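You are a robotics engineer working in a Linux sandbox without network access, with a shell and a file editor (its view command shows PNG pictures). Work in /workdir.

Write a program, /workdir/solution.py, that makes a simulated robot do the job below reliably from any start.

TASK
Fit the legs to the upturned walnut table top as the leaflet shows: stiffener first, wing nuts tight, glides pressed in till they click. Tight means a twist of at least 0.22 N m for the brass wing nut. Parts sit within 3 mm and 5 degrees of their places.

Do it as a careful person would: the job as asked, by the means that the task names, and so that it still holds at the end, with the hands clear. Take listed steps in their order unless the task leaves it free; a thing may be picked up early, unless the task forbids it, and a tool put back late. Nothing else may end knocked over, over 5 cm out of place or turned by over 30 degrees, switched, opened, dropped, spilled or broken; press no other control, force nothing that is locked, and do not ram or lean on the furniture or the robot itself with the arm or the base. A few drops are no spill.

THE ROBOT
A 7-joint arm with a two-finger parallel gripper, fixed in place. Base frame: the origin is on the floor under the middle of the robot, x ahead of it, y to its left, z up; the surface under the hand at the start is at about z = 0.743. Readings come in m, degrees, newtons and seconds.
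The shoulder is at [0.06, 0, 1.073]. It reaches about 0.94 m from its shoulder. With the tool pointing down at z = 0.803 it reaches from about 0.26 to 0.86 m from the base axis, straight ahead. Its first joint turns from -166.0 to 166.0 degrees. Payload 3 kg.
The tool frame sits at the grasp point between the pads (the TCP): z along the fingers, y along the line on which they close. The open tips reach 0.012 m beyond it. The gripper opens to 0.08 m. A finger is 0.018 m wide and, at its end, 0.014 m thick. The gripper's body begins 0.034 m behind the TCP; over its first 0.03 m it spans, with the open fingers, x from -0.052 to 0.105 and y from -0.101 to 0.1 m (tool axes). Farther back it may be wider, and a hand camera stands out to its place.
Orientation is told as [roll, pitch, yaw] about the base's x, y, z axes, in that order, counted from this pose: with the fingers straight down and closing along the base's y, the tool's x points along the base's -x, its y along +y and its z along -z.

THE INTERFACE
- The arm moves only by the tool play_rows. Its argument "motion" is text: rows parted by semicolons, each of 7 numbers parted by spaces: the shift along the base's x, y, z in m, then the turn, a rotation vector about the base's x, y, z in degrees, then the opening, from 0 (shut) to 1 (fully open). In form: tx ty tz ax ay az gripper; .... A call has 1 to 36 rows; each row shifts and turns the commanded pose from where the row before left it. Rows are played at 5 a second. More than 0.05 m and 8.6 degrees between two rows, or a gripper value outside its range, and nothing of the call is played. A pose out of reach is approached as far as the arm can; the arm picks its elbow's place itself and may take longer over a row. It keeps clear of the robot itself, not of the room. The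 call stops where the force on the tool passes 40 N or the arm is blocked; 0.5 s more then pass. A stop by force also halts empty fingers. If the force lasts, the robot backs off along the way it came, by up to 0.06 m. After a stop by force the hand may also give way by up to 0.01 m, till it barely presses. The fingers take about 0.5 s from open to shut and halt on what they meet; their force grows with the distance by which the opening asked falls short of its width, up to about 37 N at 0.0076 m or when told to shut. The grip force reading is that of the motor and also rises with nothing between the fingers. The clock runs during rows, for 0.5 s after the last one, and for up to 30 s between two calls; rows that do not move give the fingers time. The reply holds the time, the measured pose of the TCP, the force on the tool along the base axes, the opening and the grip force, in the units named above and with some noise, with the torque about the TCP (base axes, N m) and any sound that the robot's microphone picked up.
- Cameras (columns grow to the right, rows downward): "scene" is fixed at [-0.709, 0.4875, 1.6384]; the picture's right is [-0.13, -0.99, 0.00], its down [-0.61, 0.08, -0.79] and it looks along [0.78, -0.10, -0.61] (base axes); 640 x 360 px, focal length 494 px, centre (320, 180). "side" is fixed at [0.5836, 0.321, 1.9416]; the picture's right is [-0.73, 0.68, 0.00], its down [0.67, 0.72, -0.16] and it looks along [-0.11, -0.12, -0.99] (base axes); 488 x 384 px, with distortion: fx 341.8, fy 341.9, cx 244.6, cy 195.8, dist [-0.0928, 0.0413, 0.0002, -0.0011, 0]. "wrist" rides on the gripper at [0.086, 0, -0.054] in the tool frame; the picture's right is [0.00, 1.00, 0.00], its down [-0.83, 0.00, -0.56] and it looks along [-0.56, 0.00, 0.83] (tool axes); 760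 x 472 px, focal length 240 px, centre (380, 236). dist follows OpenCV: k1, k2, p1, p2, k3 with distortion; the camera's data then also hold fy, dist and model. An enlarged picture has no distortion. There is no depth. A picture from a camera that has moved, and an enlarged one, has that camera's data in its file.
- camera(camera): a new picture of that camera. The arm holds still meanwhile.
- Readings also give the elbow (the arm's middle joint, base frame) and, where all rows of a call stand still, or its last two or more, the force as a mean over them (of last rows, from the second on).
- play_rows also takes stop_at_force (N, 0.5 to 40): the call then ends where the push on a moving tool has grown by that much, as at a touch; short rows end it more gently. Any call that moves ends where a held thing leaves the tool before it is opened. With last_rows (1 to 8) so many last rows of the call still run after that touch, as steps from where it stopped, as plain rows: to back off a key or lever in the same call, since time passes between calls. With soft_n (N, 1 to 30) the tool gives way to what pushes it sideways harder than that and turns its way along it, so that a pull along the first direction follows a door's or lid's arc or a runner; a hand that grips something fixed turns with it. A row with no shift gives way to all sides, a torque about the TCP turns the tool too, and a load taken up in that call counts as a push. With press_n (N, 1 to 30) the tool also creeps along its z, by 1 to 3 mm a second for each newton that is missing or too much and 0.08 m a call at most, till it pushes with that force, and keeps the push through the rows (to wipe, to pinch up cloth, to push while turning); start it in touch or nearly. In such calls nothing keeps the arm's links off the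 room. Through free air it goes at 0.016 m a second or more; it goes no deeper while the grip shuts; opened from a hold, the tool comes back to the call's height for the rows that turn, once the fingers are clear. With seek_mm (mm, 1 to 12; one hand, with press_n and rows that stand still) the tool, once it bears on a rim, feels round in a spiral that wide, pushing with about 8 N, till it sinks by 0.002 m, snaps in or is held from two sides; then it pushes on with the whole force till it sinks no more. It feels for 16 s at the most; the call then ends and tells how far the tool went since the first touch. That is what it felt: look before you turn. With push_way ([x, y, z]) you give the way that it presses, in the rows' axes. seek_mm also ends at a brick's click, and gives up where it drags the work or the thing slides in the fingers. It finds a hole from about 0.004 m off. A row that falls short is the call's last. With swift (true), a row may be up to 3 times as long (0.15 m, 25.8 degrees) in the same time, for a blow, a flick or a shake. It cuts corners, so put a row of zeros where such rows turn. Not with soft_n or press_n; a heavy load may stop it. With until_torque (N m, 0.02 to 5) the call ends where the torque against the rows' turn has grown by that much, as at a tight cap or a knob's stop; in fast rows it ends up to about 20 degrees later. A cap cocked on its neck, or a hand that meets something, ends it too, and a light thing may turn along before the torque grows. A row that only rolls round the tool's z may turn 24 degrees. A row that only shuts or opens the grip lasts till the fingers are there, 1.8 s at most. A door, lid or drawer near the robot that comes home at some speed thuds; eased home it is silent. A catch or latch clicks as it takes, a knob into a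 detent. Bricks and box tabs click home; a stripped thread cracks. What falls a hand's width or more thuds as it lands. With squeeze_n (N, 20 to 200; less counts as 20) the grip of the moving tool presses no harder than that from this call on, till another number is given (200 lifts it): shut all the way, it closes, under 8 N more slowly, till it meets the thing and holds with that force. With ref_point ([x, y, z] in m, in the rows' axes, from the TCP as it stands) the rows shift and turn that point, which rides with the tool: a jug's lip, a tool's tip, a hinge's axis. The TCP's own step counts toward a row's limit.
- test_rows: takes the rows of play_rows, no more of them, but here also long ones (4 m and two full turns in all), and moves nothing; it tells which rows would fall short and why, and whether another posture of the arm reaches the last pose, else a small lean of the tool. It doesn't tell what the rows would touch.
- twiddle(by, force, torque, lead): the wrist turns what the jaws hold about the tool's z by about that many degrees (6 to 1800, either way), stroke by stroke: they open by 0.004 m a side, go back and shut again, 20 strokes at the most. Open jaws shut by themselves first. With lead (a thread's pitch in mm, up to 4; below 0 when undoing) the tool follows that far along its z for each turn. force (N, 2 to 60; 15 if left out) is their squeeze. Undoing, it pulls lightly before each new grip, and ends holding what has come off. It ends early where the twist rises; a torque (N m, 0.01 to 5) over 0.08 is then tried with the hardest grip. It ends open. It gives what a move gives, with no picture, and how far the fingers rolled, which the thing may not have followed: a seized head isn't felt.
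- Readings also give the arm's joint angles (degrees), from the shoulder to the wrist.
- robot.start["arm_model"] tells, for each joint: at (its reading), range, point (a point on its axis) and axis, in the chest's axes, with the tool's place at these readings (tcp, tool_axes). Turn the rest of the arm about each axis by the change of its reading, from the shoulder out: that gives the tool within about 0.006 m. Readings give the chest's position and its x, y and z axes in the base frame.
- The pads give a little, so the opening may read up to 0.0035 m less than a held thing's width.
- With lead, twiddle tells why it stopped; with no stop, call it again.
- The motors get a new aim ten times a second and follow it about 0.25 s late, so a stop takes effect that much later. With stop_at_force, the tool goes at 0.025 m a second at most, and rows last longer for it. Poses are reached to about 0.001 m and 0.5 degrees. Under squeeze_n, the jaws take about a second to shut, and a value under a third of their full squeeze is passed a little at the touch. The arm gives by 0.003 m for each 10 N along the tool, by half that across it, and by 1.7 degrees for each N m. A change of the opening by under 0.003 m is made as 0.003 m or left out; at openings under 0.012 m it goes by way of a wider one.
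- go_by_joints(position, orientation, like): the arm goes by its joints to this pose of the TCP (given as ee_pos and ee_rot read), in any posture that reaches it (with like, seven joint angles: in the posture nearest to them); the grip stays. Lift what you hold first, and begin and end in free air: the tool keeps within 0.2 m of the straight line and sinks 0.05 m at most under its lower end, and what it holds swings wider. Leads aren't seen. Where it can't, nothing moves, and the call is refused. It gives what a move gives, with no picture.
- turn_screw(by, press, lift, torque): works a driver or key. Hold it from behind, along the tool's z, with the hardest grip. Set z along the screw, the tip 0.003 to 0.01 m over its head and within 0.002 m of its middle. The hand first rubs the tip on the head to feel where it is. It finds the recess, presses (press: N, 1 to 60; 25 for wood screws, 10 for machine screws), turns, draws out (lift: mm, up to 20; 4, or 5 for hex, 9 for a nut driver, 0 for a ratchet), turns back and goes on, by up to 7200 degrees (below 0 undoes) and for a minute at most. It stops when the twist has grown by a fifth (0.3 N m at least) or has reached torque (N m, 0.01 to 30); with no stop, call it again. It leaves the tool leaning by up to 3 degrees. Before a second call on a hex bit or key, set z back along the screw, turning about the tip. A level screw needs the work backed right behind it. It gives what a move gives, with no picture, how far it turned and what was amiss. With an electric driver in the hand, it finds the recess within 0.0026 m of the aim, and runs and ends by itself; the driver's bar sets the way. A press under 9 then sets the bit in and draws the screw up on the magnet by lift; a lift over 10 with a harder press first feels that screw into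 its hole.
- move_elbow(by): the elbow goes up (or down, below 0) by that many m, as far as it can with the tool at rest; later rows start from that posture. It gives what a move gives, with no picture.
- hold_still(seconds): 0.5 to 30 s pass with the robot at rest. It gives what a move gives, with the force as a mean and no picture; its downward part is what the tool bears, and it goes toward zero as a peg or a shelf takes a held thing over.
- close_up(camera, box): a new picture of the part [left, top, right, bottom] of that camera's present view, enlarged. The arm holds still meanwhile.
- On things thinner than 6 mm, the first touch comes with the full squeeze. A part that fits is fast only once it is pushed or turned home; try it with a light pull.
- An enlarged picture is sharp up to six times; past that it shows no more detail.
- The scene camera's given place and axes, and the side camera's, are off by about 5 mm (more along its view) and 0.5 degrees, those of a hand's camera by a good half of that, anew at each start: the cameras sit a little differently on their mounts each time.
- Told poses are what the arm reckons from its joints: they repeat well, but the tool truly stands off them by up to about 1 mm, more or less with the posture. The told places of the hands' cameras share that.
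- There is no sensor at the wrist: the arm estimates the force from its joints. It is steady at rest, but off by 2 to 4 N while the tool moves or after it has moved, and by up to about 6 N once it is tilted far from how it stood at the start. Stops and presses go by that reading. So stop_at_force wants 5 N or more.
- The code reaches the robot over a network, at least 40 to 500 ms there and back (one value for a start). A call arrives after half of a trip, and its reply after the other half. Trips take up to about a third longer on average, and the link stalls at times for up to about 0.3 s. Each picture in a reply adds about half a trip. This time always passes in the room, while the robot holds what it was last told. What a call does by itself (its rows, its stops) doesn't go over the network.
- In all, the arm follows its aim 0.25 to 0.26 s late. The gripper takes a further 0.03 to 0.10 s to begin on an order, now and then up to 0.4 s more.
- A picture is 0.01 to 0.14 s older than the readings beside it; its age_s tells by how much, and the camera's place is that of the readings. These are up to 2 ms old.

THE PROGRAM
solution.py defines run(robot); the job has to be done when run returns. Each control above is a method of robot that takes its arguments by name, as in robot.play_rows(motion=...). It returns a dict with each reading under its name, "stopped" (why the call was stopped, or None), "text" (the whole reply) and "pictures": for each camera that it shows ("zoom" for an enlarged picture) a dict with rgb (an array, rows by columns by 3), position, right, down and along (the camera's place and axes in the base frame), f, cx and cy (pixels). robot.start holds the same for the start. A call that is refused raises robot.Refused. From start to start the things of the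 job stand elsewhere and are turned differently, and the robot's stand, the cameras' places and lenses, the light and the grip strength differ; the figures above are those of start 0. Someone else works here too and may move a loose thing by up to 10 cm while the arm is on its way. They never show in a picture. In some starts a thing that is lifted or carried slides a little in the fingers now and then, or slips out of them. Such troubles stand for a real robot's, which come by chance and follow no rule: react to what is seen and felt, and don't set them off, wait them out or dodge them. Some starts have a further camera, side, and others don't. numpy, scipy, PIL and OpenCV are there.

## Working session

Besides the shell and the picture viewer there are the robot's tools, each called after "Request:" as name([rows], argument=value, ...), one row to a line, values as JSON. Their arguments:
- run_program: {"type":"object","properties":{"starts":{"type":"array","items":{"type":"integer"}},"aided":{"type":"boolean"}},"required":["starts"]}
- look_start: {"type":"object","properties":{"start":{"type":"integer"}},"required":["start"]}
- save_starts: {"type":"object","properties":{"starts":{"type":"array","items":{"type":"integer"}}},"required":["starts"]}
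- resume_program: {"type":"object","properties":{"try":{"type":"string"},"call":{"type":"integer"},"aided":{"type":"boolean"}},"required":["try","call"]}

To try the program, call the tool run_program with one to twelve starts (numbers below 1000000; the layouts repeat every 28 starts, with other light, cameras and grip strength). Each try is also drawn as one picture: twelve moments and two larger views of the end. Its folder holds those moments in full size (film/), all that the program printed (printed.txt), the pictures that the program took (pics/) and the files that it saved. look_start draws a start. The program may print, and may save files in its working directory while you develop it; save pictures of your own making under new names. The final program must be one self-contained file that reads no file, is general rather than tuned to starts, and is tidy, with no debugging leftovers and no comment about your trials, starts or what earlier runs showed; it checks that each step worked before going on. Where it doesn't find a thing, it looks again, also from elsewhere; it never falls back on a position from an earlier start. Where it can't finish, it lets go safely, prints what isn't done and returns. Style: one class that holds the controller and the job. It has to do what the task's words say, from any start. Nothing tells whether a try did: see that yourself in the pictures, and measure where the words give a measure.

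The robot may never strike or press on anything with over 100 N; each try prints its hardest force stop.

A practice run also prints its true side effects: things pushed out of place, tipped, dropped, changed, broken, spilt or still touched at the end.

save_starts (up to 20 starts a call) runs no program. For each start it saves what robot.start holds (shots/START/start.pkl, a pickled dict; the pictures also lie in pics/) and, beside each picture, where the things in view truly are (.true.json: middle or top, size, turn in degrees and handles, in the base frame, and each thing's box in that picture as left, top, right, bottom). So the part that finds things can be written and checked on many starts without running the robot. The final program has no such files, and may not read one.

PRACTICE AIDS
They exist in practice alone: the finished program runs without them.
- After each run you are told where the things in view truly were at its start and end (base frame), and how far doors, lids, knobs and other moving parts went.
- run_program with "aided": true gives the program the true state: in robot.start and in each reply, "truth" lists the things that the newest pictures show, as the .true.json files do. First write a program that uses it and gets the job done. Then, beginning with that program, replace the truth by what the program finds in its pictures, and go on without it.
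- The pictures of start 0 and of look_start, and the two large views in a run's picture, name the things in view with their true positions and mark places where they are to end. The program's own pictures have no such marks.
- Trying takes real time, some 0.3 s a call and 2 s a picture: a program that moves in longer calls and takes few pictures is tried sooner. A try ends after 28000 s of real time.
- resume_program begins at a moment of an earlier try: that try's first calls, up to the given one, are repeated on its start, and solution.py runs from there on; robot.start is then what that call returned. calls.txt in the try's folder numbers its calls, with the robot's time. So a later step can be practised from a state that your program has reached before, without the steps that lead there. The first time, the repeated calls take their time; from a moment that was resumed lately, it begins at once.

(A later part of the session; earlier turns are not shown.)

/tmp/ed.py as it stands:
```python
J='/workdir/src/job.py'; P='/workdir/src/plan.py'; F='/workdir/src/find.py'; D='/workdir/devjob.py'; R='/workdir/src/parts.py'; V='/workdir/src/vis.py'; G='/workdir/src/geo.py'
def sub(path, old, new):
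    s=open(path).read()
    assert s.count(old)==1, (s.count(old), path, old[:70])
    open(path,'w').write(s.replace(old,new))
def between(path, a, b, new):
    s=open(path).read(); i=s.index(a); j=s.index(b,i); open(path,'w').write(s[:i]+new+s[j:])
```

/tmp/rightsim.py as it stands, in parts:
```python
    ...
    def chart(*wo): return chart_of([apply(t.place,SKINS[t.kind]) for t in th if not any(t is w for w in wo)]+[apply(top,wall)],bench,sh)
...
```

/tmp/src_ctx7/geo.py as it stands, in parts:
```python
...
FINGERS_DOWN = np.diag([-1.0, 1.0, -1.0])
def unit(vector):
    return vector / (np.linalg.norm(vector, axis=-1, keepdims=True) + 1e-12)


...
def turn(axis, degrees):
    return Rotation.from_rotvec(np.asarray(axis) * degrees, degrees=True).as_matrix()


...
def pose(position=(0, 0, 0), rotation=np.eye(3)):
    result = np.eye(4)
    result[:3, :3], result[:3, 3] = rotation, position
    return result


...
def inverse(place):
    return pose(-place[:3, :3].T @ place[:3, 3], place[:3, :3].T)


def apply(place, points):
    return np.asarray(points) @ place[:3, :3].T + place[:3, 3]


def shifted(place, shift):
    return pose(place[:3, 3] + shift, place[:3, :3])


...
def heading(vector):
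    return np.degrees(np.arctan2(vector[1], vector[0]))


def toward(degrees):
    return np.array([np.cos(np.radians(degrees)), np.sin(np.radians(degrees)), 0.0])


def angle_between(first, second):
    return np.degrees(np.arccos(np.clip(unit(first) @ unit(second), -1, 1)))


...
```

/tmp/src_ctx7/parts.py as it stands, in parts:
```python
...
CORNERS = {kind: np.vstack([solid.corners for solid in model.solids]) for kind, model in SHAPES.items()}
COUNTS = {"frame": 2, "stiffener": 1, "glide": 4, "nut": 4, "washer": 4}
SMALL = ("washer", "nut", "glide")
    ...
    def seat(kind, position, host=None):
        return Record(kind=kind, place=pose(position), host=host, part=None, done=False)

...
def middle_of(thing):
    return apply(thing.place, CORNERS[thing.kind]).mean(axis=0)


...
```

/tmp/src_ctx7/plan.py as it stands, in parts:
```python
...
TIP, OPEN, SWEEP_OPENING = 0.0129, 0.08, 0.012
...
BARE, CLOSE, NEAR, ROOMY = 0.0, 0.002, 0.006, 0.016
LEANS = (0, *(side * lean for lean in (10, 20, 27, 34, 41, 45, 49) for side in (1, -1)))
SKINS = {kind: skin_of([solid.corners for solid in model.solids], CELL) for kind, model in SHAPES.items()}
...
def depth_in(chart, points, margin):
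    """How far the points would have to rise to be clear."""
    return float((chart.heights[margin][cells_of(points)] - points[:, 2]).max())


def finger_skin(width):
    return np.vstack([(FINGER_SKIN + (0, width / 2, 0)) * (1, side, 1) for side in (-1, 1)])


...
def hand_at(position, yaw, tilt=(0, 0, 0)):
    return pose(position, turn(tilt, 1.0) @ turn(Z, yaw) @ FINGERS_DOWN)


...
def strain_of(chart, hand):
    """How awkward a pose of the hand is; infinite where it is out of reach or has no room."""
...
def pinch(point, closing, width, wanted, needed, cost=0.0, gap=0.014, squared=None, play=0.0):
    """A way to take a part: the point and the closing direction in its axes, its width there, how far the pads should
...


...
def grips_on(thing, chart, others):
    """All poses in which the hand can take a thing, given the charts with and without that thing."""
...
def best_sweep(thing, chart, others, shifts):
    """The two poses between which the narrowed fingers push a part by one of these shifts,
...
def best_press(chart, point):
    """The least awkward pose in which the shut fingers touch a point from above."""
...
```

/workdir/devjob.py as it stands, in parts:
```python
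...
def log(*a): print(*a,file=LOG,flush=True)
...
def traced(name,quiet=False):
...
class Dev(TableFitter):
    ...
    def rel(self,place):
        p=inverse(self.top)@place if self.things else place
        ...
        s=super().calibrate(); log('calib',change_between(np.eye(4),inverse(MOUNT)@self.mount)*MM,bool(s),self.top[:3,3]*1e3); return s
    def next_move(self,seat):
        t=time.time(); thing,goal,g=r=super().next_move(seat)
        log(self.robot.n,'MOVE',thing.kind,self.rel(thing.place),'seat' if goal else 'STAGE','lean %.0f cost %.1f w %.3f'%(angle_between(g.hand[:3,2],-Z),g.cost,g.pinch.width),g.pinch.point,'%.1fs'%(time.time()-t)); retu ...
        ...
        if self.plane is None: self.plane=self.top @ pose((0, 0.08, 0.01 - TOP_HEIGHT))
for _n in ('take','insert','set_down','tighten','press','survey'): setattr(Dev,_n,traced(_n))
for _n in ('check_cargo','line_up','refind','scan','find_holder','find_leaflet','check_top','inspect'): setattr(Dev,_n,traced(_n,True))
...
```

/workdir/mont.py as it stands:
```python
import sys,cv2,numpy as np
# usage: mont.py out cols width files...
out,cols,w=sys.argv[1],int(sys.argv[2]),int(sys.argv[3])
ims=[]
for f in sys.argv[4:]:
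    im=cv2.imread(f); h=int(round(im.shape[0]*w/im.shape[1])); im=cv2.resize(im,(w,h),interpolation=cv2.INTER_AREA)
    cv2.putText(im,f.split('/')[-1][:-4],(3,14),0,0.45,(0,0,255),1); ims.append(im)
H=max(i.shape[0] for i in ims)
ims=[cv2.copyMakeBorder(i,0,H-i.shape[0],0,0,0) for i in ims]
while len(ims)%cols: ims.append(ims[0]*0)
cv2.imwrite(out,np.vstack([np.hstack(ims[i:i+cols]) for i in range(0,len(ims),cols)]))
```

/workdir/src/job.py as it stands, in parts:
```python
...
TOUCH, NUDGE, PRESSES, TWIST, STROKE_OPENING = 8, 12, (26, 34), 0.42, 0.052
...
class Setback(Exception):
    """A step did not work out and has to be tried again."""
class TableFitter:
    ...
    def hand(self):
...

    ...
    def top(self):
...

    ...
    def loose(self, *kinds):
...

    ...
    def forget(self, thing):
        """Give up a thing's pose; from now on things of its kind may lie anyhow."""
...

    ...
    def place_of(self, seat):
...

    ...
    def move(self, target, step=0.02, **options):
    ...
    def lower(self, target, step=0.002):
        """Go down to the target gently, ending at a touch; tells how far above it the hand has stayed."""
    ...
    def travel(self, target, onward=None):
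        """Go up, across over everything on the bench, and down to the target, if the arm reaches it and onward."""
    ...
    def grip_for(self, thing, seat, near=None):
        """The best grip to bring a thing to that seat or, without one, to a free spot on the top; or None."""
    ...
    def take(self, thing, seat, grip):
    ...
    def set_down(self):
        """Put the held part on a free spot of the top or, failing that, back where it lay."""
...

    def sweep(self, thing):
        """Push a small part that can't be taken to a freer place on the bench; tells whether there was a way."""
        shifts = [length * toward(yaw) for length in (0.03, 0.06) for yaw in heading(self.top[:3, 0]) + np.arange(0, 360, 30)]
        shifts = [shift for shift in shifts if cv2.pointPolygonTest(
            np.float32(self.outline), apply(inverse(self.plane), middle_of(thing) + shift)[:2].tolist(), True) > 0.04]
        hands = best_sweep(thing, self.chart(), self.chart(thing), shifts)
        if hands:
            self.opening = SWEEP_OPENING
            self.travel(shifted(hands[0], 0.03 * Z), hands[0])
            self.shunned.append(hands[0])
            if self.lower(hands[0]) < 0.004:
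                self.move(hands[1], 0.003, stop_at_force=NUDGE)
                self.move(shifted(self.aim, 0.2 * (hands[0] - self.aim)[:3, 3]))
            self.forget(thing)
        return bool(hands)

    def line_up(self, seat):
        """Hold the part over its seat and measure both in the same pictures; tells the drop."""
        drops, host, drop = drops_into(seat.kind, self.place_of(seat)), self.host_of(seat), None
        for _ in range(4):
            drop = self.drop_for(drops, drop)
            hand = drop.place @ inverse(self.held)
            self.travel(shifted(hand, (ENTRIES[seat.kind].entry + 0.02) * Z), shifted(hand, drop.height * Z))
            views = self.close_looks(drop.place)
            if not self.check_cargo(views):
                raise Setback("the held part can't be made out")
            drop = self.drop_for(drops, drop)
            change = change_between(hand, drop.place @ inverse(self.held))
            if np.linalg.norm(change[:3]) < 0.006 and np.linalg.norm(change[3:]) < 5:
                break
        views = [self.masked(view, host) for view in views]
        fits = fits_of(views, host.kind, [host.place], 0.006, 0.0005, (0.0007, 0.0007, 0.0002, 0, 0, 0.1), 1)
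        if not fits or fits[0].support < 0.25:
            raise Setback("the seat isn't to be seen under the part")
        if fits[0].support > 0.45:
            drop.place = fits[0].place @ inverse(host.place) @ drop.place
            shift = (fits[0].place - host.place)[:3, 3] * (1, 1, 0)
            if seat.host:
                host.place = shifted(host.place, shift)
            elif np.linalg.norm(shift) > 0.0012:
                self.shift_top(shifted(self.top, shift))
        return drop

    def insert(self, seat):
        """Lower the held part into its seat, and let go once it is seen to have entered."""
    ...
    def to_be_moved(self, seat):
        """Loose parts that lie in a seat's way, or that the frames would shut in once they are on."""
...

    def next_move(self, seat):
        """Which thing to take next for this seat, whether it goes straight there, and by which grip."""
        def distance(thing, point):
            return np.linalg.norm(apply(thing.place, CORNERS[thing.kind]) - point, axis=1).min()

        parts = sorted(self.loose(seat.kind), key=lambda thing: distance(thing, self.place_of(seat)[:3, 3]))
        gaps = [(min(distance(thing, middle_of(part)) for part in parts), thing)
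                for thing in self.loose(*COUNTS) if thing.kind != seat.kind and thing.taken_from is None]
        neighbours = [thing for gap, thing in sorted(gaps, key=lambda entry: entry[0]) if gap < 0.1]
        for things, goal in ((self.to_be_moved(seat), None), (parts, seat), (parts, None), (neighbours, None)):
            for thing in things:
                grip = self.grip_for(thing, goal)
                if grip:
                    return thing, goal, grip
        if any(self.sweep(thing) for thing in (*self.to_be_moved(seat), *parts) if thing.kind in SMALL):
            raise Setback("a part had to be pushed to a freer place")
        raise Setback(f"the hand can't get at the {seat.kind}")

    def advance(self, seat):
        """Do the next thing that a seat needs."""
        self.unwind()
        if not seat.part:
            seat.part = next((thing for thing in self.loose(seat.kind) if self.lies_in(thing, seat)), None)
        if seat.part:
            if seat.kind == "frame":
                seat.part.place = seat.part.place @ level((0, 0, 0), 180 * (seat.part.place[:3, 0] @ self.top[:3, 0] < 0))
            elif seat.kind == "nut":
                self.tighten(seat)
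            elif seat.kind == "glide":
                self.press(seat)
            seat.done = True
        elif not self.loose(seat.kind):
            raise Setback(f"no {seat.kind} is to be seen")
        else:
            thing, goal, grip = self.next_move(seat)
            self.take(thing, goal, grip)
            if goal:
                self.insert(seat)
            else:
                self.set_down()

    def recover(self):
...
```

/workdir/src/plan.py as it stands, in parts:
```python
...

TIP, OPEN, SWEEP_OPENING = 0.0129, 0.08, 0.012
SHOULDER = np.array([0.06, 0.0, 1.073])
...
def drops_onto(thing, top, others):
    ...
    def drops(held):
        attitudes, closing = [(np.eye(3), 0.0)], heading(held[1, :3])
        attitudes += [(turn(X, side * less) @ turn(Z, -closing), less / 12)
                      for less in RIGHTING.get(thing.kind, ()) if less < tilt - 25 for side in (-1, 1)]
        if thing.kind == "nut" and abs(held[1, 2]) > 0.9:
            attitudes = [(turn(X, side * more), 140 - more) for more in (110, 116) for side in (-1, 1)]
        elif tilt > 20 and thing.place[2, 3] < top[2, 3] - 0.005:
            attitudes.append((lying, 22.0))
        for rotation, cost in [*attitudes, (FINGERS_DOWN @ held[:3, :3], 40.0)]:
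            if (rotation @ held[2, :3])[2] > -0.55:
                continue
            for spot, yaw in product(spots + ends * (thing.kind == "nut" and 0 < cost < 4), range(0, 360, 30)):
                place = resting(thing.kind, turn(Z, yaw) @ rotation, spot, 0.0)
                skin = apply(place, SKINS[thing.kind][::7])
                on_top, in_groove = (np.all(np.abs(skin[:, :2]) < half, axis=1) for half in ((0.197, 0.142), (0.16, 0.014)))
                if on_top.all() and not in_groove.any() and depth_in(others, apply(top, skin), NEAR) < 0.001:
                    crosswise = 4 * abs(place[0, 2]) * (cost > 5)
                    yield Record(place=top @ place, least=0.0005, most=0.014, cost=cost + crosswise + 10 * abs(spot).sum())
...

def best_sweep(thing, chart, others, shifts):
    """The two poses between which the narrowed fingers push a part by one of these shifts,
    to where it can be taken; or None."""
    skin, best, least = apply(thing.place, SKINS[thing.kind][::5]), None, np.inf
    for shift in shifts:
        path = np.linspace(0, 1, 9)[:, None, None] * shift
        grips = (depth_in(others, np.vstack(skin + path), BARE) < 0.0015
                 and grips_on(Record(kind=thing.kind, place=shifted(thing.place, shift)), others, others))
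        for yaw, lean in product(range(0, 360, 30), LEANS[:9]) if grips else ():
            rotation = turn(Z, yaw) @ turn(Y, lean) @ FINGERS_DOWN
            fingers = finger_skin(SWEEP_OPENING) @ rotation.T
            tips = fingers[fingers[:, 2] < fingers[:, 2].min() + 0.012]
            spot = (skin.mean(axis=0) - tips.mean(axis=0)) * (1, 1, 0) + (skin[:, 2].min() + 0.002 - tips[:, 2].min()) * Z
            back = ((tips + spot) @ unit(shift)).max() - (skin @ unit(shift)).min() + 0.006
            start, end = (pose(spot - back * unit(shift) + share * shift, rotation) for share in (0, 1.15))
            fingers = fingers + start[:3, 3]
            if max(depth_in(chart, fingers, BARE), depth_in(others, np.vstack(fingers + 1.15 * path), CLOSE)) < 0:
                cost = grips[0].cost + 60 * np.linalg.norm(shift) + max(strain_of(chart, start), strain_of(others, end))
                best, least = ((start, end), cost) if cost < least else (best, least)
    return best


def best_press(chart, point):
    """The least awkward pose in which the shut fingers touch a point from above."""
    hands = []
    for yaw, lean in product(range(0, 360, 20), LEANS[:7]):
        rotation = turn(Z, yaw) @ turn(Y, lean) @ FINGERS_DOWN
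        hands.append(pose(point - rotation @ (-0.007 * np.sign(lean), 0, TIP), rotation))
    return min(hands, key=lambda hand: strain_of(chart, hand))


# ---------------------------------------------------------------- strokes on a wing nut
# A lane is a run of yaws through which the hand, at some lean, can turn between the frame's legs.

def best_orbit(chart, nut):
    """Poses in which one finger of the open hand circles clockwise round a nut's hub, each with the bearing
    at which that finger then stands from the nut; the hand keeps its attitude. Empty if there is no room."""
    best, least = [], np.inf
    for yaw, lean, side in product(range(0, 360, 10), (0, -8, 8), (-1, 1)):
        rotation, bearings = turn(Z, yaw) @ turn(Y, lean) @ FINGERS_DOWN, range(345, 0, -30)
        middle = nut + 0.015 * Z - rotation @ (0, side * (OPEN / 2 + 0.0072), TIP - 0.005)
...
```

Request:
resume_program(try="026_start3", call=295)

```text
start 3: the program ran to its end; ended at 1734 s after 640 calls; force stops 0; side effects: none; picture: runs/049_start3/film.png
truly, at the start (base frame, m): steel stiffener middle [0.636, 0.063, 0.747], turned 47.0 degrees; steel leg frame middle [0.204, 0.487, 0.8], turned -46.0 degrees; steel leg frame middle [0.592, 0.127, 0.8], turned -43.0 degrees; wide washer middle [0.088, 0.477, 0.767], turned -45.0 degrees; wide washer middle [0.131, 0.52, 0.767], turned -45.0 degrees; wide washer middle [0.173, 0.562, 0.767], turned -45.0 degrees; wide washer middle [0.216, 0.604, 0.767], turned -45.0 degrees; brass wing nut middle [0.733, 0.081, 0.75], turned -71.0 degrees; white glide middle [0.386, 0.643, 0.75], turned -109.0 degrees; brass wing nut middle [0.579, -0.072, 0.75], turned 100.0 degrees; white glide middle [0.179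, 0.262, 0.75], turned -158.0 degrees; brass wing nut middle [0.779, 0.022, 0.75], turned 157.0 degrees; white glide middle [0.101, 0.695, 0.75], turned 118.0 degrees; brass wing nut middle [0.806, 0.273, 0.75], turned -134.0 degrees; white glide middle [0.359, 0.728, 0.75], turned 171.0 degrees; fittings holder middle [0.132, 0.561, 0.753], turned -45.0 degrees
truly, at the end (base frame, m): steel stiffener middle [0.403, 0.304, 0.764], turned 135.0 degrees; steel leg frame middle [0.299, 0.407, 0.831], turned -45.0 degrees; steel leg frame middle [0.505, 0.2, 0.831], turned -45.0 degrees; wide washer middle [0.477, 0.173, 0.776], turned -30.0 degrees; wide washer middle [0.272, 0.378, 0.776], turned -16.0 degrees; wide washer middle [0.329, 0.435, 0.776], turned -15.0 degrees; wide washer middle [0.534, 0.229, 0.776], turned -46.0 degrees; brass wing nut middle [0.573, 0.178, 0.753], turned -110.0 degrees; white glide middle [0.386, 0.643, 0.75], turned -109.0 degrees; brass wing nut middle [0.326, 0.227, 0.779], turned -27.0 degrees; white glide middle [0.478, 0.378, 0.781], turned -113.0 degrees; brass wing nut middle [0.396, 0.206, 0.781], turned -135.0 degrees; white glide middle [0.101, 0.695, 0.75], turned 118.0 degrees; brass wing nut middle [0.806, 0.273, 0.75], turned -134.0 degrees; white glide middle [0.359, 0.728, 0.75], turned 171.0 degrees; walnut table top middle [0.403, 0.304, 0.766], turned -45.0 degrees
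```

```bash
cd /workdir; grep -n "CASE\|RESULT\|NOTF\|NOGRIP\|SWEPT\|PLAN\|^SB\|unwind\|fallen\|Error" runs/049_start3/log.txt | cut -c1-150
```

```text
2:298 unwind [ -9.8  19.9  32.4 137.1 -10.2  19.2 -29.7] [ 28.3   2.2  13.5 115.5  -0.5  62.6   0.3]
3:CASE side
13:329 unwind [  6.6 -32.7  32.7 150.9  20.1  59.3 -20.6] [ 37.4   2.2   4.3 115.5  -0.2  62.5   0.3]
14:PLAN [229.7 126.1 -18.8] yaw 136 tilt 120.2 lean 10 cost 32.5 0.013
22:PLAN [192.3   0.7   0.5] yaw 88 tilt 0.7 lean 0 cost 3.3 0.016
30:RESULT [   0.  -104.2   -0. ] yaw 121 tilt 0.6
31:CASE top
40:PLAN [ 35.7 -59.4  12.4] yaw 39 tilt 119.7 lean 27 cost 15.3 0.038
47:437 unwind [ 44.4  32.   35.4 118.6 -55.   82.  -20.7] [ 19.9   2.2  21.9 115.7  -1.   62.2   0.5]
48:PLAN [-191.5    0.1    0.3] yaw 90 tilt 0.5 lean 10 cost 4.4 0.039
55:RESULT [  -0.  -104.3    0.5] yaw 30 tilt 0.4
56:CASE plate
68:489 unwind [ -10.3   20.    55.4  143.4   51.9   32.  -165.8] [ 29.1   2.   12.6 115.9  -0.4  62.1   0.5]
78:511 unwind [ 41.2  -7.5  44.2 129.7   6.3  56.1  36.4] [ 22.5   2.2  19.3 115.6  -0.9  62.5   0.6]
79:PLAN [-162.5   -9.3   17.1] yaw -75 tilt 131.5 lean 10 cost 32.2 0.013
88:PLAN [   2.9 -115.2    8.4] yaw -173 tilt 90.1 lean 0 cost 31.7 0.013
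95:PLAN [-66.4  92.6   7.7] yaw -179 tilt 89.8 lean 20 cost 32.0 0.013
103:PLAN [  -1.9 -117.5    7.7] yaw 170 tilt 90.1 lean 0 cost 33.8 0.013
110:PLAN [80.6 89.9  8.1] yaw -138 tilt 90.3 lean 10 cost 36.1 0.013
117:PLAN [69.5 91.6  8.1] yaw -172 tilt 89.5 lean 10 cost 34.0 0.013
124:PLAN [74.3 95.5  8.1] yaw -147 tilt 89.7 lean 0 cost 35.1 0.013
131:677 unwind [ -14.    -4.3   48.7  161.    70.6   35.7 -198.6] [ 31.    2.2  10.8 115.5  -0.5  62.5   0.6]
132:PLAN [ -5.8 -92.9   7.6] yaw 27 tilt 90.0 lean 20 cost 32.7 0.013
139:CASE side2
148:726 unwind [-16.4 -46.1  52.8 149.1  38.2  68.4 -35.5] [ 27.3   2.1  14.4 115.7  -0.5  62.3   0.5]
149:PLAN [ 243.2 -108.3  -22.8] yaw 25 tilt 90.5 lean 10 cost 34.9 0.013
156:PLAN [-77.  -95.9   8.6] yaw 36 tilt 90.3 lean 10 cost 36.7 0.013
163:PLAN [60.1 92.9  7.7] yaw 150 tilt 89.6 lean 10 cost 32.6 0.013
170:PLAN [ -66.6 -112.5   12.4] yaw 172 tilt 120.3 lean 34 cost 15.2 0.038
178:823 unwind [  10.2   54.    41.6   85.8   -8.3   89.2 -142.5] [ 34.8   1.9   6.9 116.   -0.2  61.9   0.3]
179:RESULT [-60.6 112.2   0.6] yaw 147 tilt 0.3
180:CASE bench
189:853 unwind [ -3.4 -37.   42.1 150.1  26.9  62.1 -26.1] [ 30.    2.   11.7 115.9  -0.5  62.    0.2]
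190:PLAN [332.1  46.7 -18.6] yaw 122 tilt 120.3 lean 27 cost 13.4 0.038
198:SB the part has slipped out of the fingers
203:NOGRIP [207.5  32.2 -27.9] yaw 115 tilt 8.5
204:CASE leg
210:SB0 the part has slipped out of the fingers
215:PLAN [299.6 -60.4 -11. ] yaw 77 tilt 179.8 lean 20 cost 16.5 0.016
224:SB the part hasn't stayed where it was set down
229:RESULT [ 64.6 -74.2  -0.1] yaw 90 tilt 0.2
```

```bash
cd /workdir; sed -n '79,138p' runs/049_start3/log.txt | sed 's/ | 2nd.*//; s/  */ /g' | cut -c1-150 | head -34; echo ...; sed -n '190,230p' runs/049_start3/log.txt | sed 's/ | 2nd.*//; s/  */ /g' | cut -c1-150
```

```text
PLAN [-162.5 -9.3 17.1] yaw -75 tilt 131.5 lean 10 cost 32.2 0.013
511 >> take nut t=309
518 refind nut OK [-161.7 -9.2 17.3] yaw -75 tilt 131.1 sup 0.98 shown 1.00 ovl 0.96
526 shut pos [278.7 414.2 794.5] F [-1.3 -2.4 5.63] Tz -0.03 w 0.0099 
527 >> set_down t=331
530 check_cargo nut NO slip [-5.1 -0.05 6.03 0.04 18.15 -0.06] sup 0.40 shown 0.57 ovl 0.92
531 STOP pos [329.5 232.4 794.8] F [-0.5 -0.7 2.7] Tz 0.07 w 0.0099 stopped in row 22: the force on the tool changed by as much as was asked; the comm
531 lower off [-0.08 0.68 1.76 -0.08 -0.08 0.39] F [-0.5 -0.7 2.7]
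535 refind nut OK [ 2.9 -115.2 8.4] yaw -173 tilt 90.1 sup 0.91 shown 1.00 ovl 0.94
PLAN [ 2.9 -115.2 8.4] yaw -173 tilt 90.1 lean 0 cost 31.7 0.013
535 >> take nut t=354
541 refind nut OK [ 3. -115.4 8.5] yaw -173 tilt 90.1 sup 0.90 shown 1.00 ovl 0.96
549 shut pos [327.3 225.2 786.5] F [-0.71 -0.4 1.56] Tz 0.07 w 0.0139 
550 >> set_down t=381
553 check_cargo nut NO slip [ 3.57 0.35 -3.28 -0.56 -9.47 1.36] sup 0.57 shown 0.79 ovl 0.93
558 refind nut OK [-66.4 92.6 7.7] yaw -179 tilt 89.8 sup 0.82 shown 1.00 ovl 0.37
PLAN [-66.4 92.6 7.7] yaw -179 tilt 89.8 lean 20 cost 32.0 0.013
558 >> take nut t=397
562 refind glide OK [-252.9 228.9 -30.5] yaw 45 tilt 0.4 sup 0.70 shown 1.00 ovl 0.39
565 refind nut OK [-65.3 92.6 8.7] yaw -178 tilt 90.1 sup 0.88 shown 1.00 ovl 0.81
572 shut pos [426.7 419.4 788.1] F [-1.52 -0.36 1.5 ] Tz -0.11 w 0.0139 
573 >> set_down t=413
576 check_cargo nut NO slip [ 5.87 -0.13 -6.52 0.48 4.49 -0.45] sup 0.34 shown 0.80 ovl 0.88
581 refind nut OK [ -1.9 -117.5 7.7] yaw 170 tilt 90.1 sup 0.83 shown 1.00 ovl 0.78
PLAN [ -1.9 -117.5 7.7] yaw 170 tilt 90.1 lean 0 cost 33.8 0.013
581 >> take nut t=425
587 refind nut OK [ -2. -117.9 7.7] yaw 170 tilt 90.5 sup 0.84 shown 1.00 ovl 0.94
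597 shut pos [323.3 226.1 786.2] F [ 0.38 -1.33 2.92] Tz 0.06 w 0.0139 
598 >> set_down t=446
601 check_cargo nut NO slip [-6.07 0.12 2.55 -0.48 5.66 0.64] sup 0.42 shown 0.83 ovl 0.94
606 refind nut OK [80.6 89.9 8.1] yaw -138 tilt 90.3 sup 0.87 shown 1.00 ovl 0.96
PLAN [80.6 89.9 8.1] yaw -138 tilt 90.3 lean 10 cost 36.1 0.013
606 >> take nut t=461
612 refind nut OK [81.1 90.3 8.2] yaw -137 tilt 89.4 sup 0.87 shown 1.00 ovl 0.93
...
PLAN [332.1 46.7 -18.6] yaw 122 tilt 120.3 lean 27 cost 13.4 0.038
853 >> take nut t=879
859 refind nut OK [331.6 46.3 -18.4] yaw 121 tilt 119.7 sup 0.87 shown 1.00 ovl 0.96
866 shut pos [683.1 99. 756.2] F [-0.62 -1.43 1.11] Tz -0.04 w 0.0371 
867 >> set_down t=893
869 forget nut [252.3 32.7 46.4] yaw 3 tilt 89.2
869 LOST pos [603.3 137.4 824.8] F [ 0. -1.5 0.3] Tz -0.23 w 0.0 stopped in row 21: the held thing left the tool; the commanded pose is now the measur
869 SETBACK in set_down the part has slipped out of the fingers
SB the part has slipped out of the fingers
869 >> recover t=896
873 scan nut OK [207.5 32.2 -27.9] yaw 115 tilt 8.5 sup 0.92 shown 1.00 ovl 0.71
876 check_top top OK [0.2 0.1 0. ] yaw -0 tilt 0.0 sup 0.98 shown 0.95 ovl 0.69
876 >> survey t=912
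NOGRIP [207.5 32.2 -27.9] yaw 115 tilt 8.5
CASE leg
876 >> take nut t=915
882 refind nut OK [465.8 66.8 -30.8] yaw -159 tilt 0.3 sup 0.92 shown 1.00 ovl 0.94
892 shut pos [779.8 21.6 754.5] F [-0.81 -2.27 1.48] Tz 0.03 w 0.015 
895 forget nut [281.6 -18.2 80.5] yaw -115 tilt 25.5
895 LOST pos [594.1 96.9 864.2] F [-0.9 -1.7 -0.1] Tz -0.13 w 0.0 stopped in row 14: the held thing left the tool; the commanded pose is now the measu
SB0 the part has slipped out of the fingers
895 >> recover t=935
899 scan nut OK [299.6 -60.4 -11. ] yaw 77 tilt 179.8 sup 0.92 shown 1.00 ovl 0.86
902 check_top top OK [-0.4 -0.1 -0. ] yaw -0 tilt 0.0 sup 0.98 shown 0.95 ovl 0.69
902 >> survey t=943
PLAN [299.6 -60.4 -11. ] yaw 77 tilt 179.8 lean 20 cost 16.5 0.016
902 >> take nut t=952
908 refind nut OK [299.6 -59.4 -10.5] yaw 77 tilt 179.8 sup 0.96 shown 1.00 ovl 0.96
917 shut pos [571.7 49.8 765.3] F [-1.69 -1.13 1.36] Tz -0.08 w 0.015 
918 >> set_down t=986
921 check_cargo nut OK slip [-0.01 -0.03 -0.97 0.34 0.06 0.48] sup 0.94 shown 1.00 ovl 0.95
928 refind nut NO [ 63.4 -90.2 20.2] yaw 93 tilt 179.9 sup 0.21 shown 1.00 ovl 0.20
928 forget nut [ 64.9 -96.7 24.8] yaw 90 tilt 114.9
928 SETBACK in set_down the part hasn't stayed where it was set down
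SB the part hasn't stayed where it was set down
928 >> recover t=1001
932 scan nut OK [ 64.6 -74.2 -0.1] yaw 90 tilt 0.2 sup 0.92 shown 1.00 ovl 0.85
935 check_top top OK [-0.4 -0.1 -0. ] yaw -0 tilt 0.0 sup 0.99 shown 0.95 ovl 0.69
935 >> survey t=1011
RESULT [ 64.6 -74.2 -0.1] yaw 90 tilt 0.2
```

```bash
cd /workdir; d=runs/049_start3/dbg; ls $d | sed -n '30,60p' | tr '\n' ' '; python3 mont.py /tmp/m.png 3 520 $d/0541* $d/0553* $d/0558* $d/0565* $d/0576* $d/0581* $d/0587* $d/0601* $d/0606*; grep -n "check_cargo" runs/049_start3/log.txt | sed 's/  */ /g' | cut -c1-170
```

```text
0497_scan_glide_no.jpg 0498_scan_glide_no.jpg 0502_scan_glide_no.jpg 0503_scan_glide_no.jpg 0504_scan_glide_no.jpg 0508_scan_glide_ok.jpg 0518_refind_nut_ok.jpg 0530_check_cargo_nut_no.jpg 0535_refind_nut_ok.jpg 0541_refind_nut_ok.jpg 0553_check_cargo_nut_no.jpg 0558_refind_nut_ok.jpg 0562_refind_glide_ok.jpg 0565_refind_nut_ok.jpg 0576_check_cargo_nut_no.jpg 0581_refind_nut_ok.jpg 0587_refind_nut_ok.jpg 0601_check_cargo_nut_no.jpg 0606_refind_nut_ok.jpg 0612_refind_nut_ok.jpg 0624_check_cargo_nut_no.jpg 0629_refind_nut_ok.jpg 0635_refind_nut_ok.jpg 0646_check_cargo_nut_no.jpg 0651_refind_nut_ok.jpg 0657_refind_nut_ok.jpg 0669_check_cargo_nut_no.jpg 0674_refind_nut_ok.jpg 0683_refind_nut_ok.jpg 0694_check_cargo_nut_no.jpg 0699_refind_nut_ok.jpg 20:349 check_cargo nut OK slip [ 0.77 0.1 -0.41 -0.23 -1.51 0.2 ] sup 0.86 shown 1.00 ovl 0.58
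28:376 check_cargo nut OK slip [ 0.31 -0.03 -0.6 0.23 -0.02 -1.06] sup 0.75 shown 0.80 ovl 0.97 | 2nd nut 0.63 0.97 tilt 2
45:427 check_cargo nut OK slip [-0.43 0.28 0.25 0.74 3.89 -1.22] sup 0.96 shown 1.00 ovl 0.97
53:454 check_cargo nut OK slip [ 0.26 0.13 -0.88 -0.65 -0.27 -0.02] sup 0.94 shown 1.00 ovl 0.98
84:530 check_cargo nut NO slip [-5.1 -0.05 6.03 0.04 18.15 -0.06] sup 0.40 shown 0.57 ovl 0.92 | 2nd nut 0.39 0.29 tilt 116
93:553 check_cargo nut NO slip [ 3.57 0.35 -3.28 -0.56 -9.47 1.36] sup 0.57 shown 0.79 ovl 0.93 | 2nd nut 0.40 0.92 tilt 116
101:576 check_cargo nut NO slip [ 5.87 -0.13 -6.52 0.48 4.49 -0.45] sup 0.34 shown 0.80 ovl 0.88 | 2nd nut 0.32 0.85 tilt 116
108:601 check_cargo nut NO slip [-6.07 0.12 2.55 -0.48 5.66 0.64] sup 0.42 shown 0.83 ovl 0.94 | 2nd nut 0.31 0.83 tilt 116
115:624 check_cargo nut NO slip [ 8. -0.35 -5.41 0.27 -2.16 -1.03] sup 0.39 shown 0.77 ovl 0.89 | 2nd nut 0.38 0.94 tilt 116
122:646 check_cargo nut NO slip [ 4.23 -0.16 -3.49 -0.31 -9.16 -0.81] sup 0.53 shown 0.79 ovl 0.92 | 2nd nut 0.38 0.95 tilt 116
129:669 check_cargo nut NO slip [-3.77 -0.05 3.03 0.32 -7.8 -0.09] sup 0.33 shown 0.79 ovl 0.94 | 2nd nut 0.25 0.92 tilt 116
137:694 check_cargo nut NO slip [-7.3 -0.16 5.43 -0.03 -5.61 0.82] sup 0.38 shown 0.83 ovl 0.89 | 2nd nut 0.37 0.90 tilt 116
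154:744 check_cargo nut NO slip [ 7.06 -0.16 -5.93 0.72 -9.48 -0.34] sup 0.44 shown 0.79 ovl 0.82 | 2nd nut 0.42 0.86 tilt 117
161:767 check_cargo nut NO slip [ 0.05 -0.09 -0.38 0.42 -19.51 0.72] sup 0.56 shown 0.81 ovl 0.95 | 2nd nut 0.48 0.94 tilt 116
168:789 check_cargo nut NO slip [-0.16 0.21 -0.52 -0.27 1.51 -0.03] sup 0.38 shown 0.78 ovl 0.77 | 2nd nut 0.30 0.92 tilt 117
176:812 check_cargo nut OK slip [ 0.24 0.19 -0.59 -0.32 -0.81 0.57] sup 0.84 shown 1.00 ovl 0.56
220:921 check_cargo nut OK slip [-0.01 -0.03 -0.97 0.34 0.06 0.48] sup 0.94 shown 1.00 ovl 0.95
```

View /tmp/m.png

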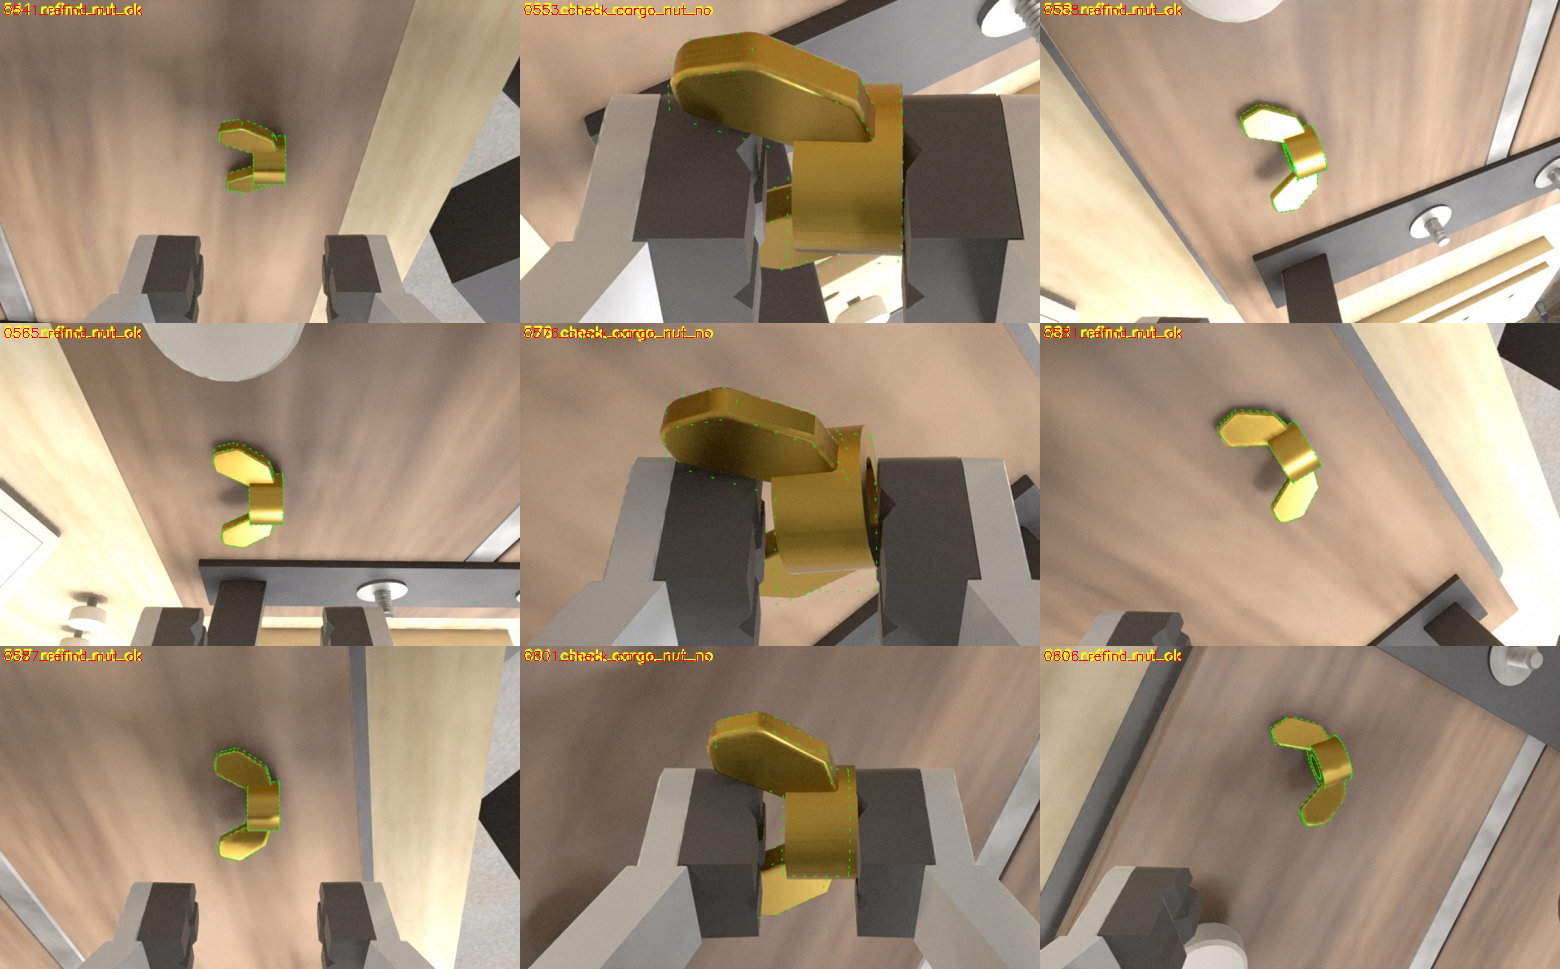

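```bash
cd /workdir; cat > /tmp/x.py <<'EOF'
import sys; sys.path.insert(0,'/tmp')
from ed import *
between(P,'def best_sweep(','def best_press(','''def best_sweep(thing, chart, others, shifts):
    """How the narrowed fingers push a part by one of these shifts, best to where it can be taken; or None."""
    skin, best = apply(thing.place, SKINS[thing.kind][::5]), None
    middle, path = skin.mean(axis=0), np.linspace(0, 1, 9)[:, None, None]
    for shift in shifts:
        if depth_in(others, np.vstack(middle + (skin - middle) * (0.4, 0.4, 1) + path * shift), BARE) > 0.0015:
            continue
        grips = grips_on(Record(kind=thing.kind, place=shifted(thing.place, shift)), others, others)
        ahead, toil = unit(shift), (grips[0].cost if grips else 30) + 60 * np.linalg.norm(shift)
        for yaw, lean, aside in product(range(0, 360, 30), LEANS[:9], (0, -0.005, 0.005, -0.01, 0.01)):
            if best and toil + 500 * abs(aside) > best.cost:
                continue
            rotation = turn(Z, heading(ahead) + yaw) @ turn(Y, lean) @ FINGERS_DOWN
            fingers = finger_skin(0.012) @ rotation.T
            tips = fingers[fingers[:, 2] < fingers[:, 2].min() + 0.012]
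            spot = (middle - tips.mean(axis=0)) * (1, 1, 0) + (skin[:, 2].min() + 0.002 - tips[:, 2].min()) * Z
            spot += aside * np.cross(Z, ahead) - (((tips + spot) @ ahead).max() - (skin @ ahead).min() + 0.006) * ahead
            start, end, fingers = pose(spot, rotation), pose(spot + 1.15 * shift, rotation), fingers + spot
            if depth_in(chart, fingers, BARE) < 0 and depth_in(others, np.vstack(fingers + 1.15 * path * shift), BARE) < 0:
                cost = toil + 500 * abs(aside) + max(strain_of(chart, start), strain_of(others, end))
                if cost < (best.cost if best else np.inf):
                    best = Record(opening=0.012, start=start, end=end, cost=cost)
    return best


def best_tipping(thing, others):
    """How the shut fingers press down the raised wing of a nut that lies on its side, so that it comes to rest
    on both wings and can be taken by them; None for any other thing, or if there is no room."""
    up, axis = thing.place[2, :3], unit(thing.place[:3, 2] * (1, 1, 0) + 1e-9)
    if thing.kind != "nut" or abs(up[2]) > 0.2 or abs(up[0]) < 0.14:
        return None
    spot = apply(thing.place, (0.017 * np.sign(up[0]), 0, 0.0275))
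    spot[2] = apply(thing.place, SKINS["nut"])[:, 2].min() + TIP + 0.004
    end = min((hand_at(spot, heading(axis) + yaw) for yaw in (0, 180)), key=lambda hand: strain_of(others, hand))
    if strain_of(others, end) > 7 or depth_in(others, apply(end, finger_skin(0.0)), CLOSE) > 0:
        return None
    return Record(opening=0.0, start=shifted(end, 0.015 * Z - 0.004 * axis), end=end)


''')
sub(P,'TIP, OPEN, SWEEP_OPENING = 0.0129, 0.08, 0.012','TIP, OPEN = 0.0129, 0.08')
sub(P,'''            attitudes = [(turn(X, side * more), 140 - more) for more in (110, 116) for side in (-1, 1)]
''','''            attitudes = [(turn(X, 90) @ turn(Z, yaw), 30.0) for yaw in (18, -18, 162, -162)]
''')
between(J,'    def sweep(self, thing):','    def line_up(','''    def sweep_for(self, thing):
        """The best way to push a small part to a freer place well inside the bench's edges; or None."""
        def inside(point):
            spot = apply(inverse(self.plane), point)[:2].tolist()
            return cv2.pointPolygonTest(np.float32(self.outline), spot, True) > 0.04

        shifts = [length * self.top[:3, :3] @ toward(yaw) for length in (0.03, 0.06) for yaw in range(0, 360, 30)]
        return best_sweep(thing, self.chart(), self.chart(thing),
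                          [shift * (1, 1, 0) for shift in shifts if inside(middle_of(thing) + shift)])

    def push(self, thing, way):
        """Push a part that can't be taken as it lies; it has to be found anew afterwards."""
        self.opening = way.opening
        self.travel(shifted(way.start, 0.03 * Z), way.start)
        self.shunned.append(way.start)
        if self.lower(way.start) < 0.004:
            self.move(way.end, 0.002, stop_at_force=TOUCH)
            self.move(shifted(self.aim, 0.2 * (way.start - self.aim)[:3, 3]))
        self.forget(thing)
        raise Setback(f"a {thing.kind} had to be pushed")

''')
between(J,'    def next_move(self, seat):','    def advance(','''    def fetch(self, seat):
        """Bring a part into this seat or, while that can't be done, move whatever helps towards it."""
        def distance(thing, point):
            return np.linalg.norm(apply(thing.place, CORNERS[thing.kind]) - point, axis=1).min()

        parts = sorted(self.loose(seat.kind), key=lambda thing: distance(thing, self.place_of(seat)[:3, 3]))
        gaps = [(min(distance(thing, middle_of(part)) for part in parts), thing)
                for thing in self.loose(*COUNTS) if thing.kind != seat.kind and thing.taken_from is None]
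        neighbours = [thing for gap, thing in sorted(gaps, key=lambda entry: entry[0]) if gap < 0.1]
        obstacles = self.to_be_moved(seat)
        for things, goal in ((obstacles, None), (parts, seat), (parts, None), (neighbours, None)):
            for thing in things:
                way = things is parts and not goal and best_tipping(thing, self.chart(thing))
                if way:
                    return self.push(thing, way)
                grip = self.grip_for(thing, goal)
                if grip:
                    self.take(thing, goal, grip)
                    return self.insert(seat) if goal else self.set_down()
        for thing in (*obstacles, *parts):
            way = thing.kind in SMALL and self.sweep_for(thing)
            if way:
                return self.push(thing, way)
        raise Setback(f"the hand can't get at the {seat.kind}")

''')
sub(J,'''            thing, goal, grip = self.next_move(seat)
            self.take(thing, goal, grip)
            if goal:
                self.insert(seat)
            else:
                self.set_down()
''','''            self.fetch(seat)
''')
between(D,'    def next_move(self,seat):','    def advance(','''    def take(self,thing,goal,g):
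        log(self.robot.n,'MOVE',thing.kind,self.rel(thing.place),'seat' if goal else 'STAGE','lean %.0f cost %.1f w %.3f'%(angle_between(g.hand[:3,2],-Z),g.cost,g.pinch.width),g.pinch.point)
        return traced('take')(self,thing,goal,g)
    def push(self,thing,way):
        log(self.robot.n,'PUSH',thing.kind,self.rel(thing.place),'open',way.opening,'by',self.top[:3,:3].T@(way.end-way.start)[:3,3]*1e3)
        return traced('push')(self,thing,way)
''')
sub(D,"for _n in ('take','insert',","for _n in ('insert',")
EOF
python3 /tmp/x.py; cat /tmp/rightsim.py; cat dev.py | head -60
```

```text
exec(open('/workdir/dev.py').read())
import sys,copy
L=pickle.load(open('/workdir/layouts.pkl','rb'))
def land(kind,p,z):
    t=tilt_of(p); R=p[:3,:3]
    if kind=='nut':
        if t<43: return resting(kind,aligning(R[:,2],Z)@R,p[:3,3],z)
        yaw=heading(R[:,2])+90
        if t<105: return resting(kind,turn(Z,yaw)@turn(Y,np.random.choice([-18,18]))@turn(X,90),p[:3,3],z)
        if t<170: return resting(kind,turn(Z,yaw)@turn(X,121),p[:3,3],z)
        return p
    if kind=='glide':
        if t<10: return p
        yaw=heading(R[:,2])+90
        return resting(kind,turn(Z,yaw)@turn(X,48 if t<70 else 90 if t<112 else 180),p[:3,3],z)
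def trial(th,kind,att,rng):
    th=copy.deepcopy(th); top=th[0].place; bench=top[2,3]-TOP_HEIGHT; seats=seats_in_order(); src=None
    for seat in seats:
        if seat.kind==kind: break
        t=next(t for t in th if t.kind==seat.kind and not any(s.part is t for s in seats)); seat.part=t; t.place=top@seat.place
    seat=[s for s in seats if s.kind==kind][rng.integers(4)]
    sp=(seat.host.part.place if seat.host else top)@seat.place
    t=[t for t in th if t.kind==kind][rng.integers(4)]
    wall=np.array([(x,y,0.6) for x in (-0.655,0.655) for y in np.arange(-0.2,0.5,0.002)]); sh=[]
    def chart(*wo): return chart_of([apply(t.place,SKINS[t.kind]) for t in th if not any(t is w for w in wo)]+[apply(top,wall)],bench,sh)
    o=chart(t); a=t.place[:3,3].copy()
    while True:
        u=np.clip(rng.uniform(-0.2,1.1),0,1); xy=a+(sp[:3,3]-a)*u+rng.normal(size=3)*0.025
        loc=apply(inverse(top),xy); z=top[2,3] if abs(loc[0])<.2 and abs(loc[1])<.145 else bench
        p=resting(kind,turn(Z,rng.uniform(0,360))@att,xy,z)
        if depth_in(o,apply(p,SKINS[kind]),CLOSE)<0.0015 and loc[1]>-0.195: break
    t.place=p; out=['%s t%.0f'%((loc[:2]*1e3).round(),tilt_of(p))]; near=hand_at((0.4,0,1),0); t0=time.time()
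    for k in range(7):
        ch=chart()
        g=best_grip(t,ch,o,drops_into(kind,sp),near,0.003)
        if g: return True,' '.join(out+['seat %.0fs'%(time.time()-t0)])
        dr=drops_onto(t,top,o); g=best_grip(t,ch,o,dr,near,0.003)
        if not g:
            S=[l*toward(y+heading(top[:3,0])) for l in (0.03,0.06) for y in range(0,360,30)]
            S=[x for x in S if apply(inverse(top),middle_of(t)+x)[1]>-0.165]
            h=best_sweep(t,ch,o,S)
            if not h: return False,' '.join(out+['FAIL %.0fs'%(time.time()-t0)])
            d=(h[1]-h[0])[:3,3]/1.15; out.append('SWEEP%s/l%.0f'%((top[:3,:3].T@d*1e3)[:2].round(),angle_between(h[0][:3,2],-Z))); t.place=shifted(t.place,d); continue
        held=inverse(g.hand)@g.part; d=best_drop(o,held,g.pinch.width,dr(held)); sh.append(shifted(d.place,d.height*Z)@inverse(held))
        out.append('w%.0f/l%.0f->t%.0f/l%.0f/h%.0f'%(g.pinch.width*1e3,angle_between(g.hand[:3,2],-Z),tilt_of(d.place),angle_between(sh[-1][:3,2],-Z),d.height*1e3)); t.place=land(kind,d.place,top[2,3])
    return False,' '.join(out+['LOOP'])
if __name__=='__main__':
    kind=sys.argv[1]; rng=np.random.default_rng(int(sys.argv[2])); A=[r for r,_ in RESTS[kind][1:]] or [np.eye(3)]
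    if kind=='nut': A=[A[1],A[2],np.eye(3),A[1],A[4],np.eye(3),A[0]]
    for i in range(int(sys.argv[3])):
        s=int(rng.integers(14)); ok,msg=trial(L[s],kind,A[i%len(A)],rng); print(s,msg,flush=True)
import pickle,time,os,glob,json
for _f in ('head','geo','parts','vis','plan','find'):
    if os.path.exists(f'/workdir/src/{_f}.py'): exec(open(f'/workdir/src/{_f}.py').read())
np.set_printoptions(precision=3,suppress=True,linewidth=160)
def mkview(p):
    return Record(image=cv2.GaussianBlur(p['rgb'].astype(np.float32),(0,0),0.8),rgb=p['rgb'],f=p['f'],centre=np.array([p['cx'],p['cy']])-0.5,
      middle=np.array(p['rgb'].shape[1::-1])/2-0.5,free=np.ones(p['rgb'].shape[:2],np.float32),camera=pose(p['position'],Rotation.from_matrix(np.array([p['right'],p['down'],p['along']]).T).as_matrix()),told=pose(p['position'],Rotation.from_matrix(np.array([p['right'],p['down'],p['along']]).T).as_matrix()),blinds=[])
def overlay(view,model,place,im=None,col=(0,255,0)):
    if im is None: im=np.ascontiguousarray((255*(view.rgb/255.)**0.7).astype(np.uint8))
    s,n=drawn(model,place,view); v=in_sight(model,place,view)
    for p,q in zip(s[v],n[v]):
        t=q[::-1]*(1,-1)*2
        cv2.line(im,tuple(((p-t)*16).astype(int)),tuple(((p+t)*16).astype(int)),col,1,cv2.LINE_AA,4)
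    return im
def sheet(ims,cols,w=None,out='/tmp/a.png'):
    if w: ims=[cv2.resize(i,(w,int(i.shape[0]*w/i.shape[1])),interpolation=cv2.INTER_AREA) for i in ims]
    ims=list(ims)
    while len(ims)%cols: ims.append(ims[0]*0)
    cv2.imwrite(out,np.vstack([np.hstack(ims[k:k+cols]) for k in range(0,len(ims),cols)])[...,::-1])
def load_data(s):
    d=pickle.load(open(sorted(glob.glob(f'/workdir/runs/*_start{s}/data.pkl'))[-1],'rb'))
    for v in d['views']+[d['first']]: v.image=cv2.GaussianBlur(v.rgb.astype(np.float32),(0,0),0.8)
    return d
def run_pics(run):
    """call number -> png path"""
    calls=[l.split() for l in open(f'/workdir/runs/{run}/calls.txt')]
    ns=[int(c[0]) for c in calls if c[-1] in('camera','close_up')]
    files=sorted((f for f in glob.glob(f'/workdir/runs/{run}/pics/*.png') if not os.path.basename(f).startswith('000')),key=lambda f:int(os.path.basename(f).split('_')[0]))
    return dict(zip(ns[-len(files):],files))
def told_view(path):
    p=json.load(open(path[:-4]+'.json')); p['rgb']=cv2.imread(path)[...,::-1].copy(); return view_of(p)
def state(run,n):
    f=[f for f in sorted(glob.glob(f'/workdir/runs/{run}/st/*.pkl')) if int(f[-8:-4])<=n][-1]; return Record(**pickle.load(open(f,'rb')))
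def run_view(run,n):
    with open(f'/workdir/runs/{run}/views.pkl','rb') as f:
        while True:
            d=pickle.load(f)
            if d['n']==n: break
    v=told_view(run_pics(run)[n]); v.hand=d['hand']; v.camera=d['camera']; v.blinds=placed(inverse(inverse(d['hand'])@d['camera']),hand_solids(d['width'])); v.things=d['things']; v.held=d['held']; return v
def load_job():
    exec(open('/workdir/src/job.py').read(),globals())
def offline(run,n):
    """a TableFitter in the state of picture n"""
    load_job(); c=TableFitter.__new__(TableFitter); c.__dict__.update(vars(state(run,n)))
    v=run_view(run,n); c.things=v.things; c.held=v.held
    r=Rotation.from_matrix(v.hand[:3,:3]@FINGERS_DOWN.T).as_euler('xyz',degrees=True)
    c.reading=dict(ee_pos=v.hand[:3,3],ee_rot=r,gripper_width=0.02); return c,v
```

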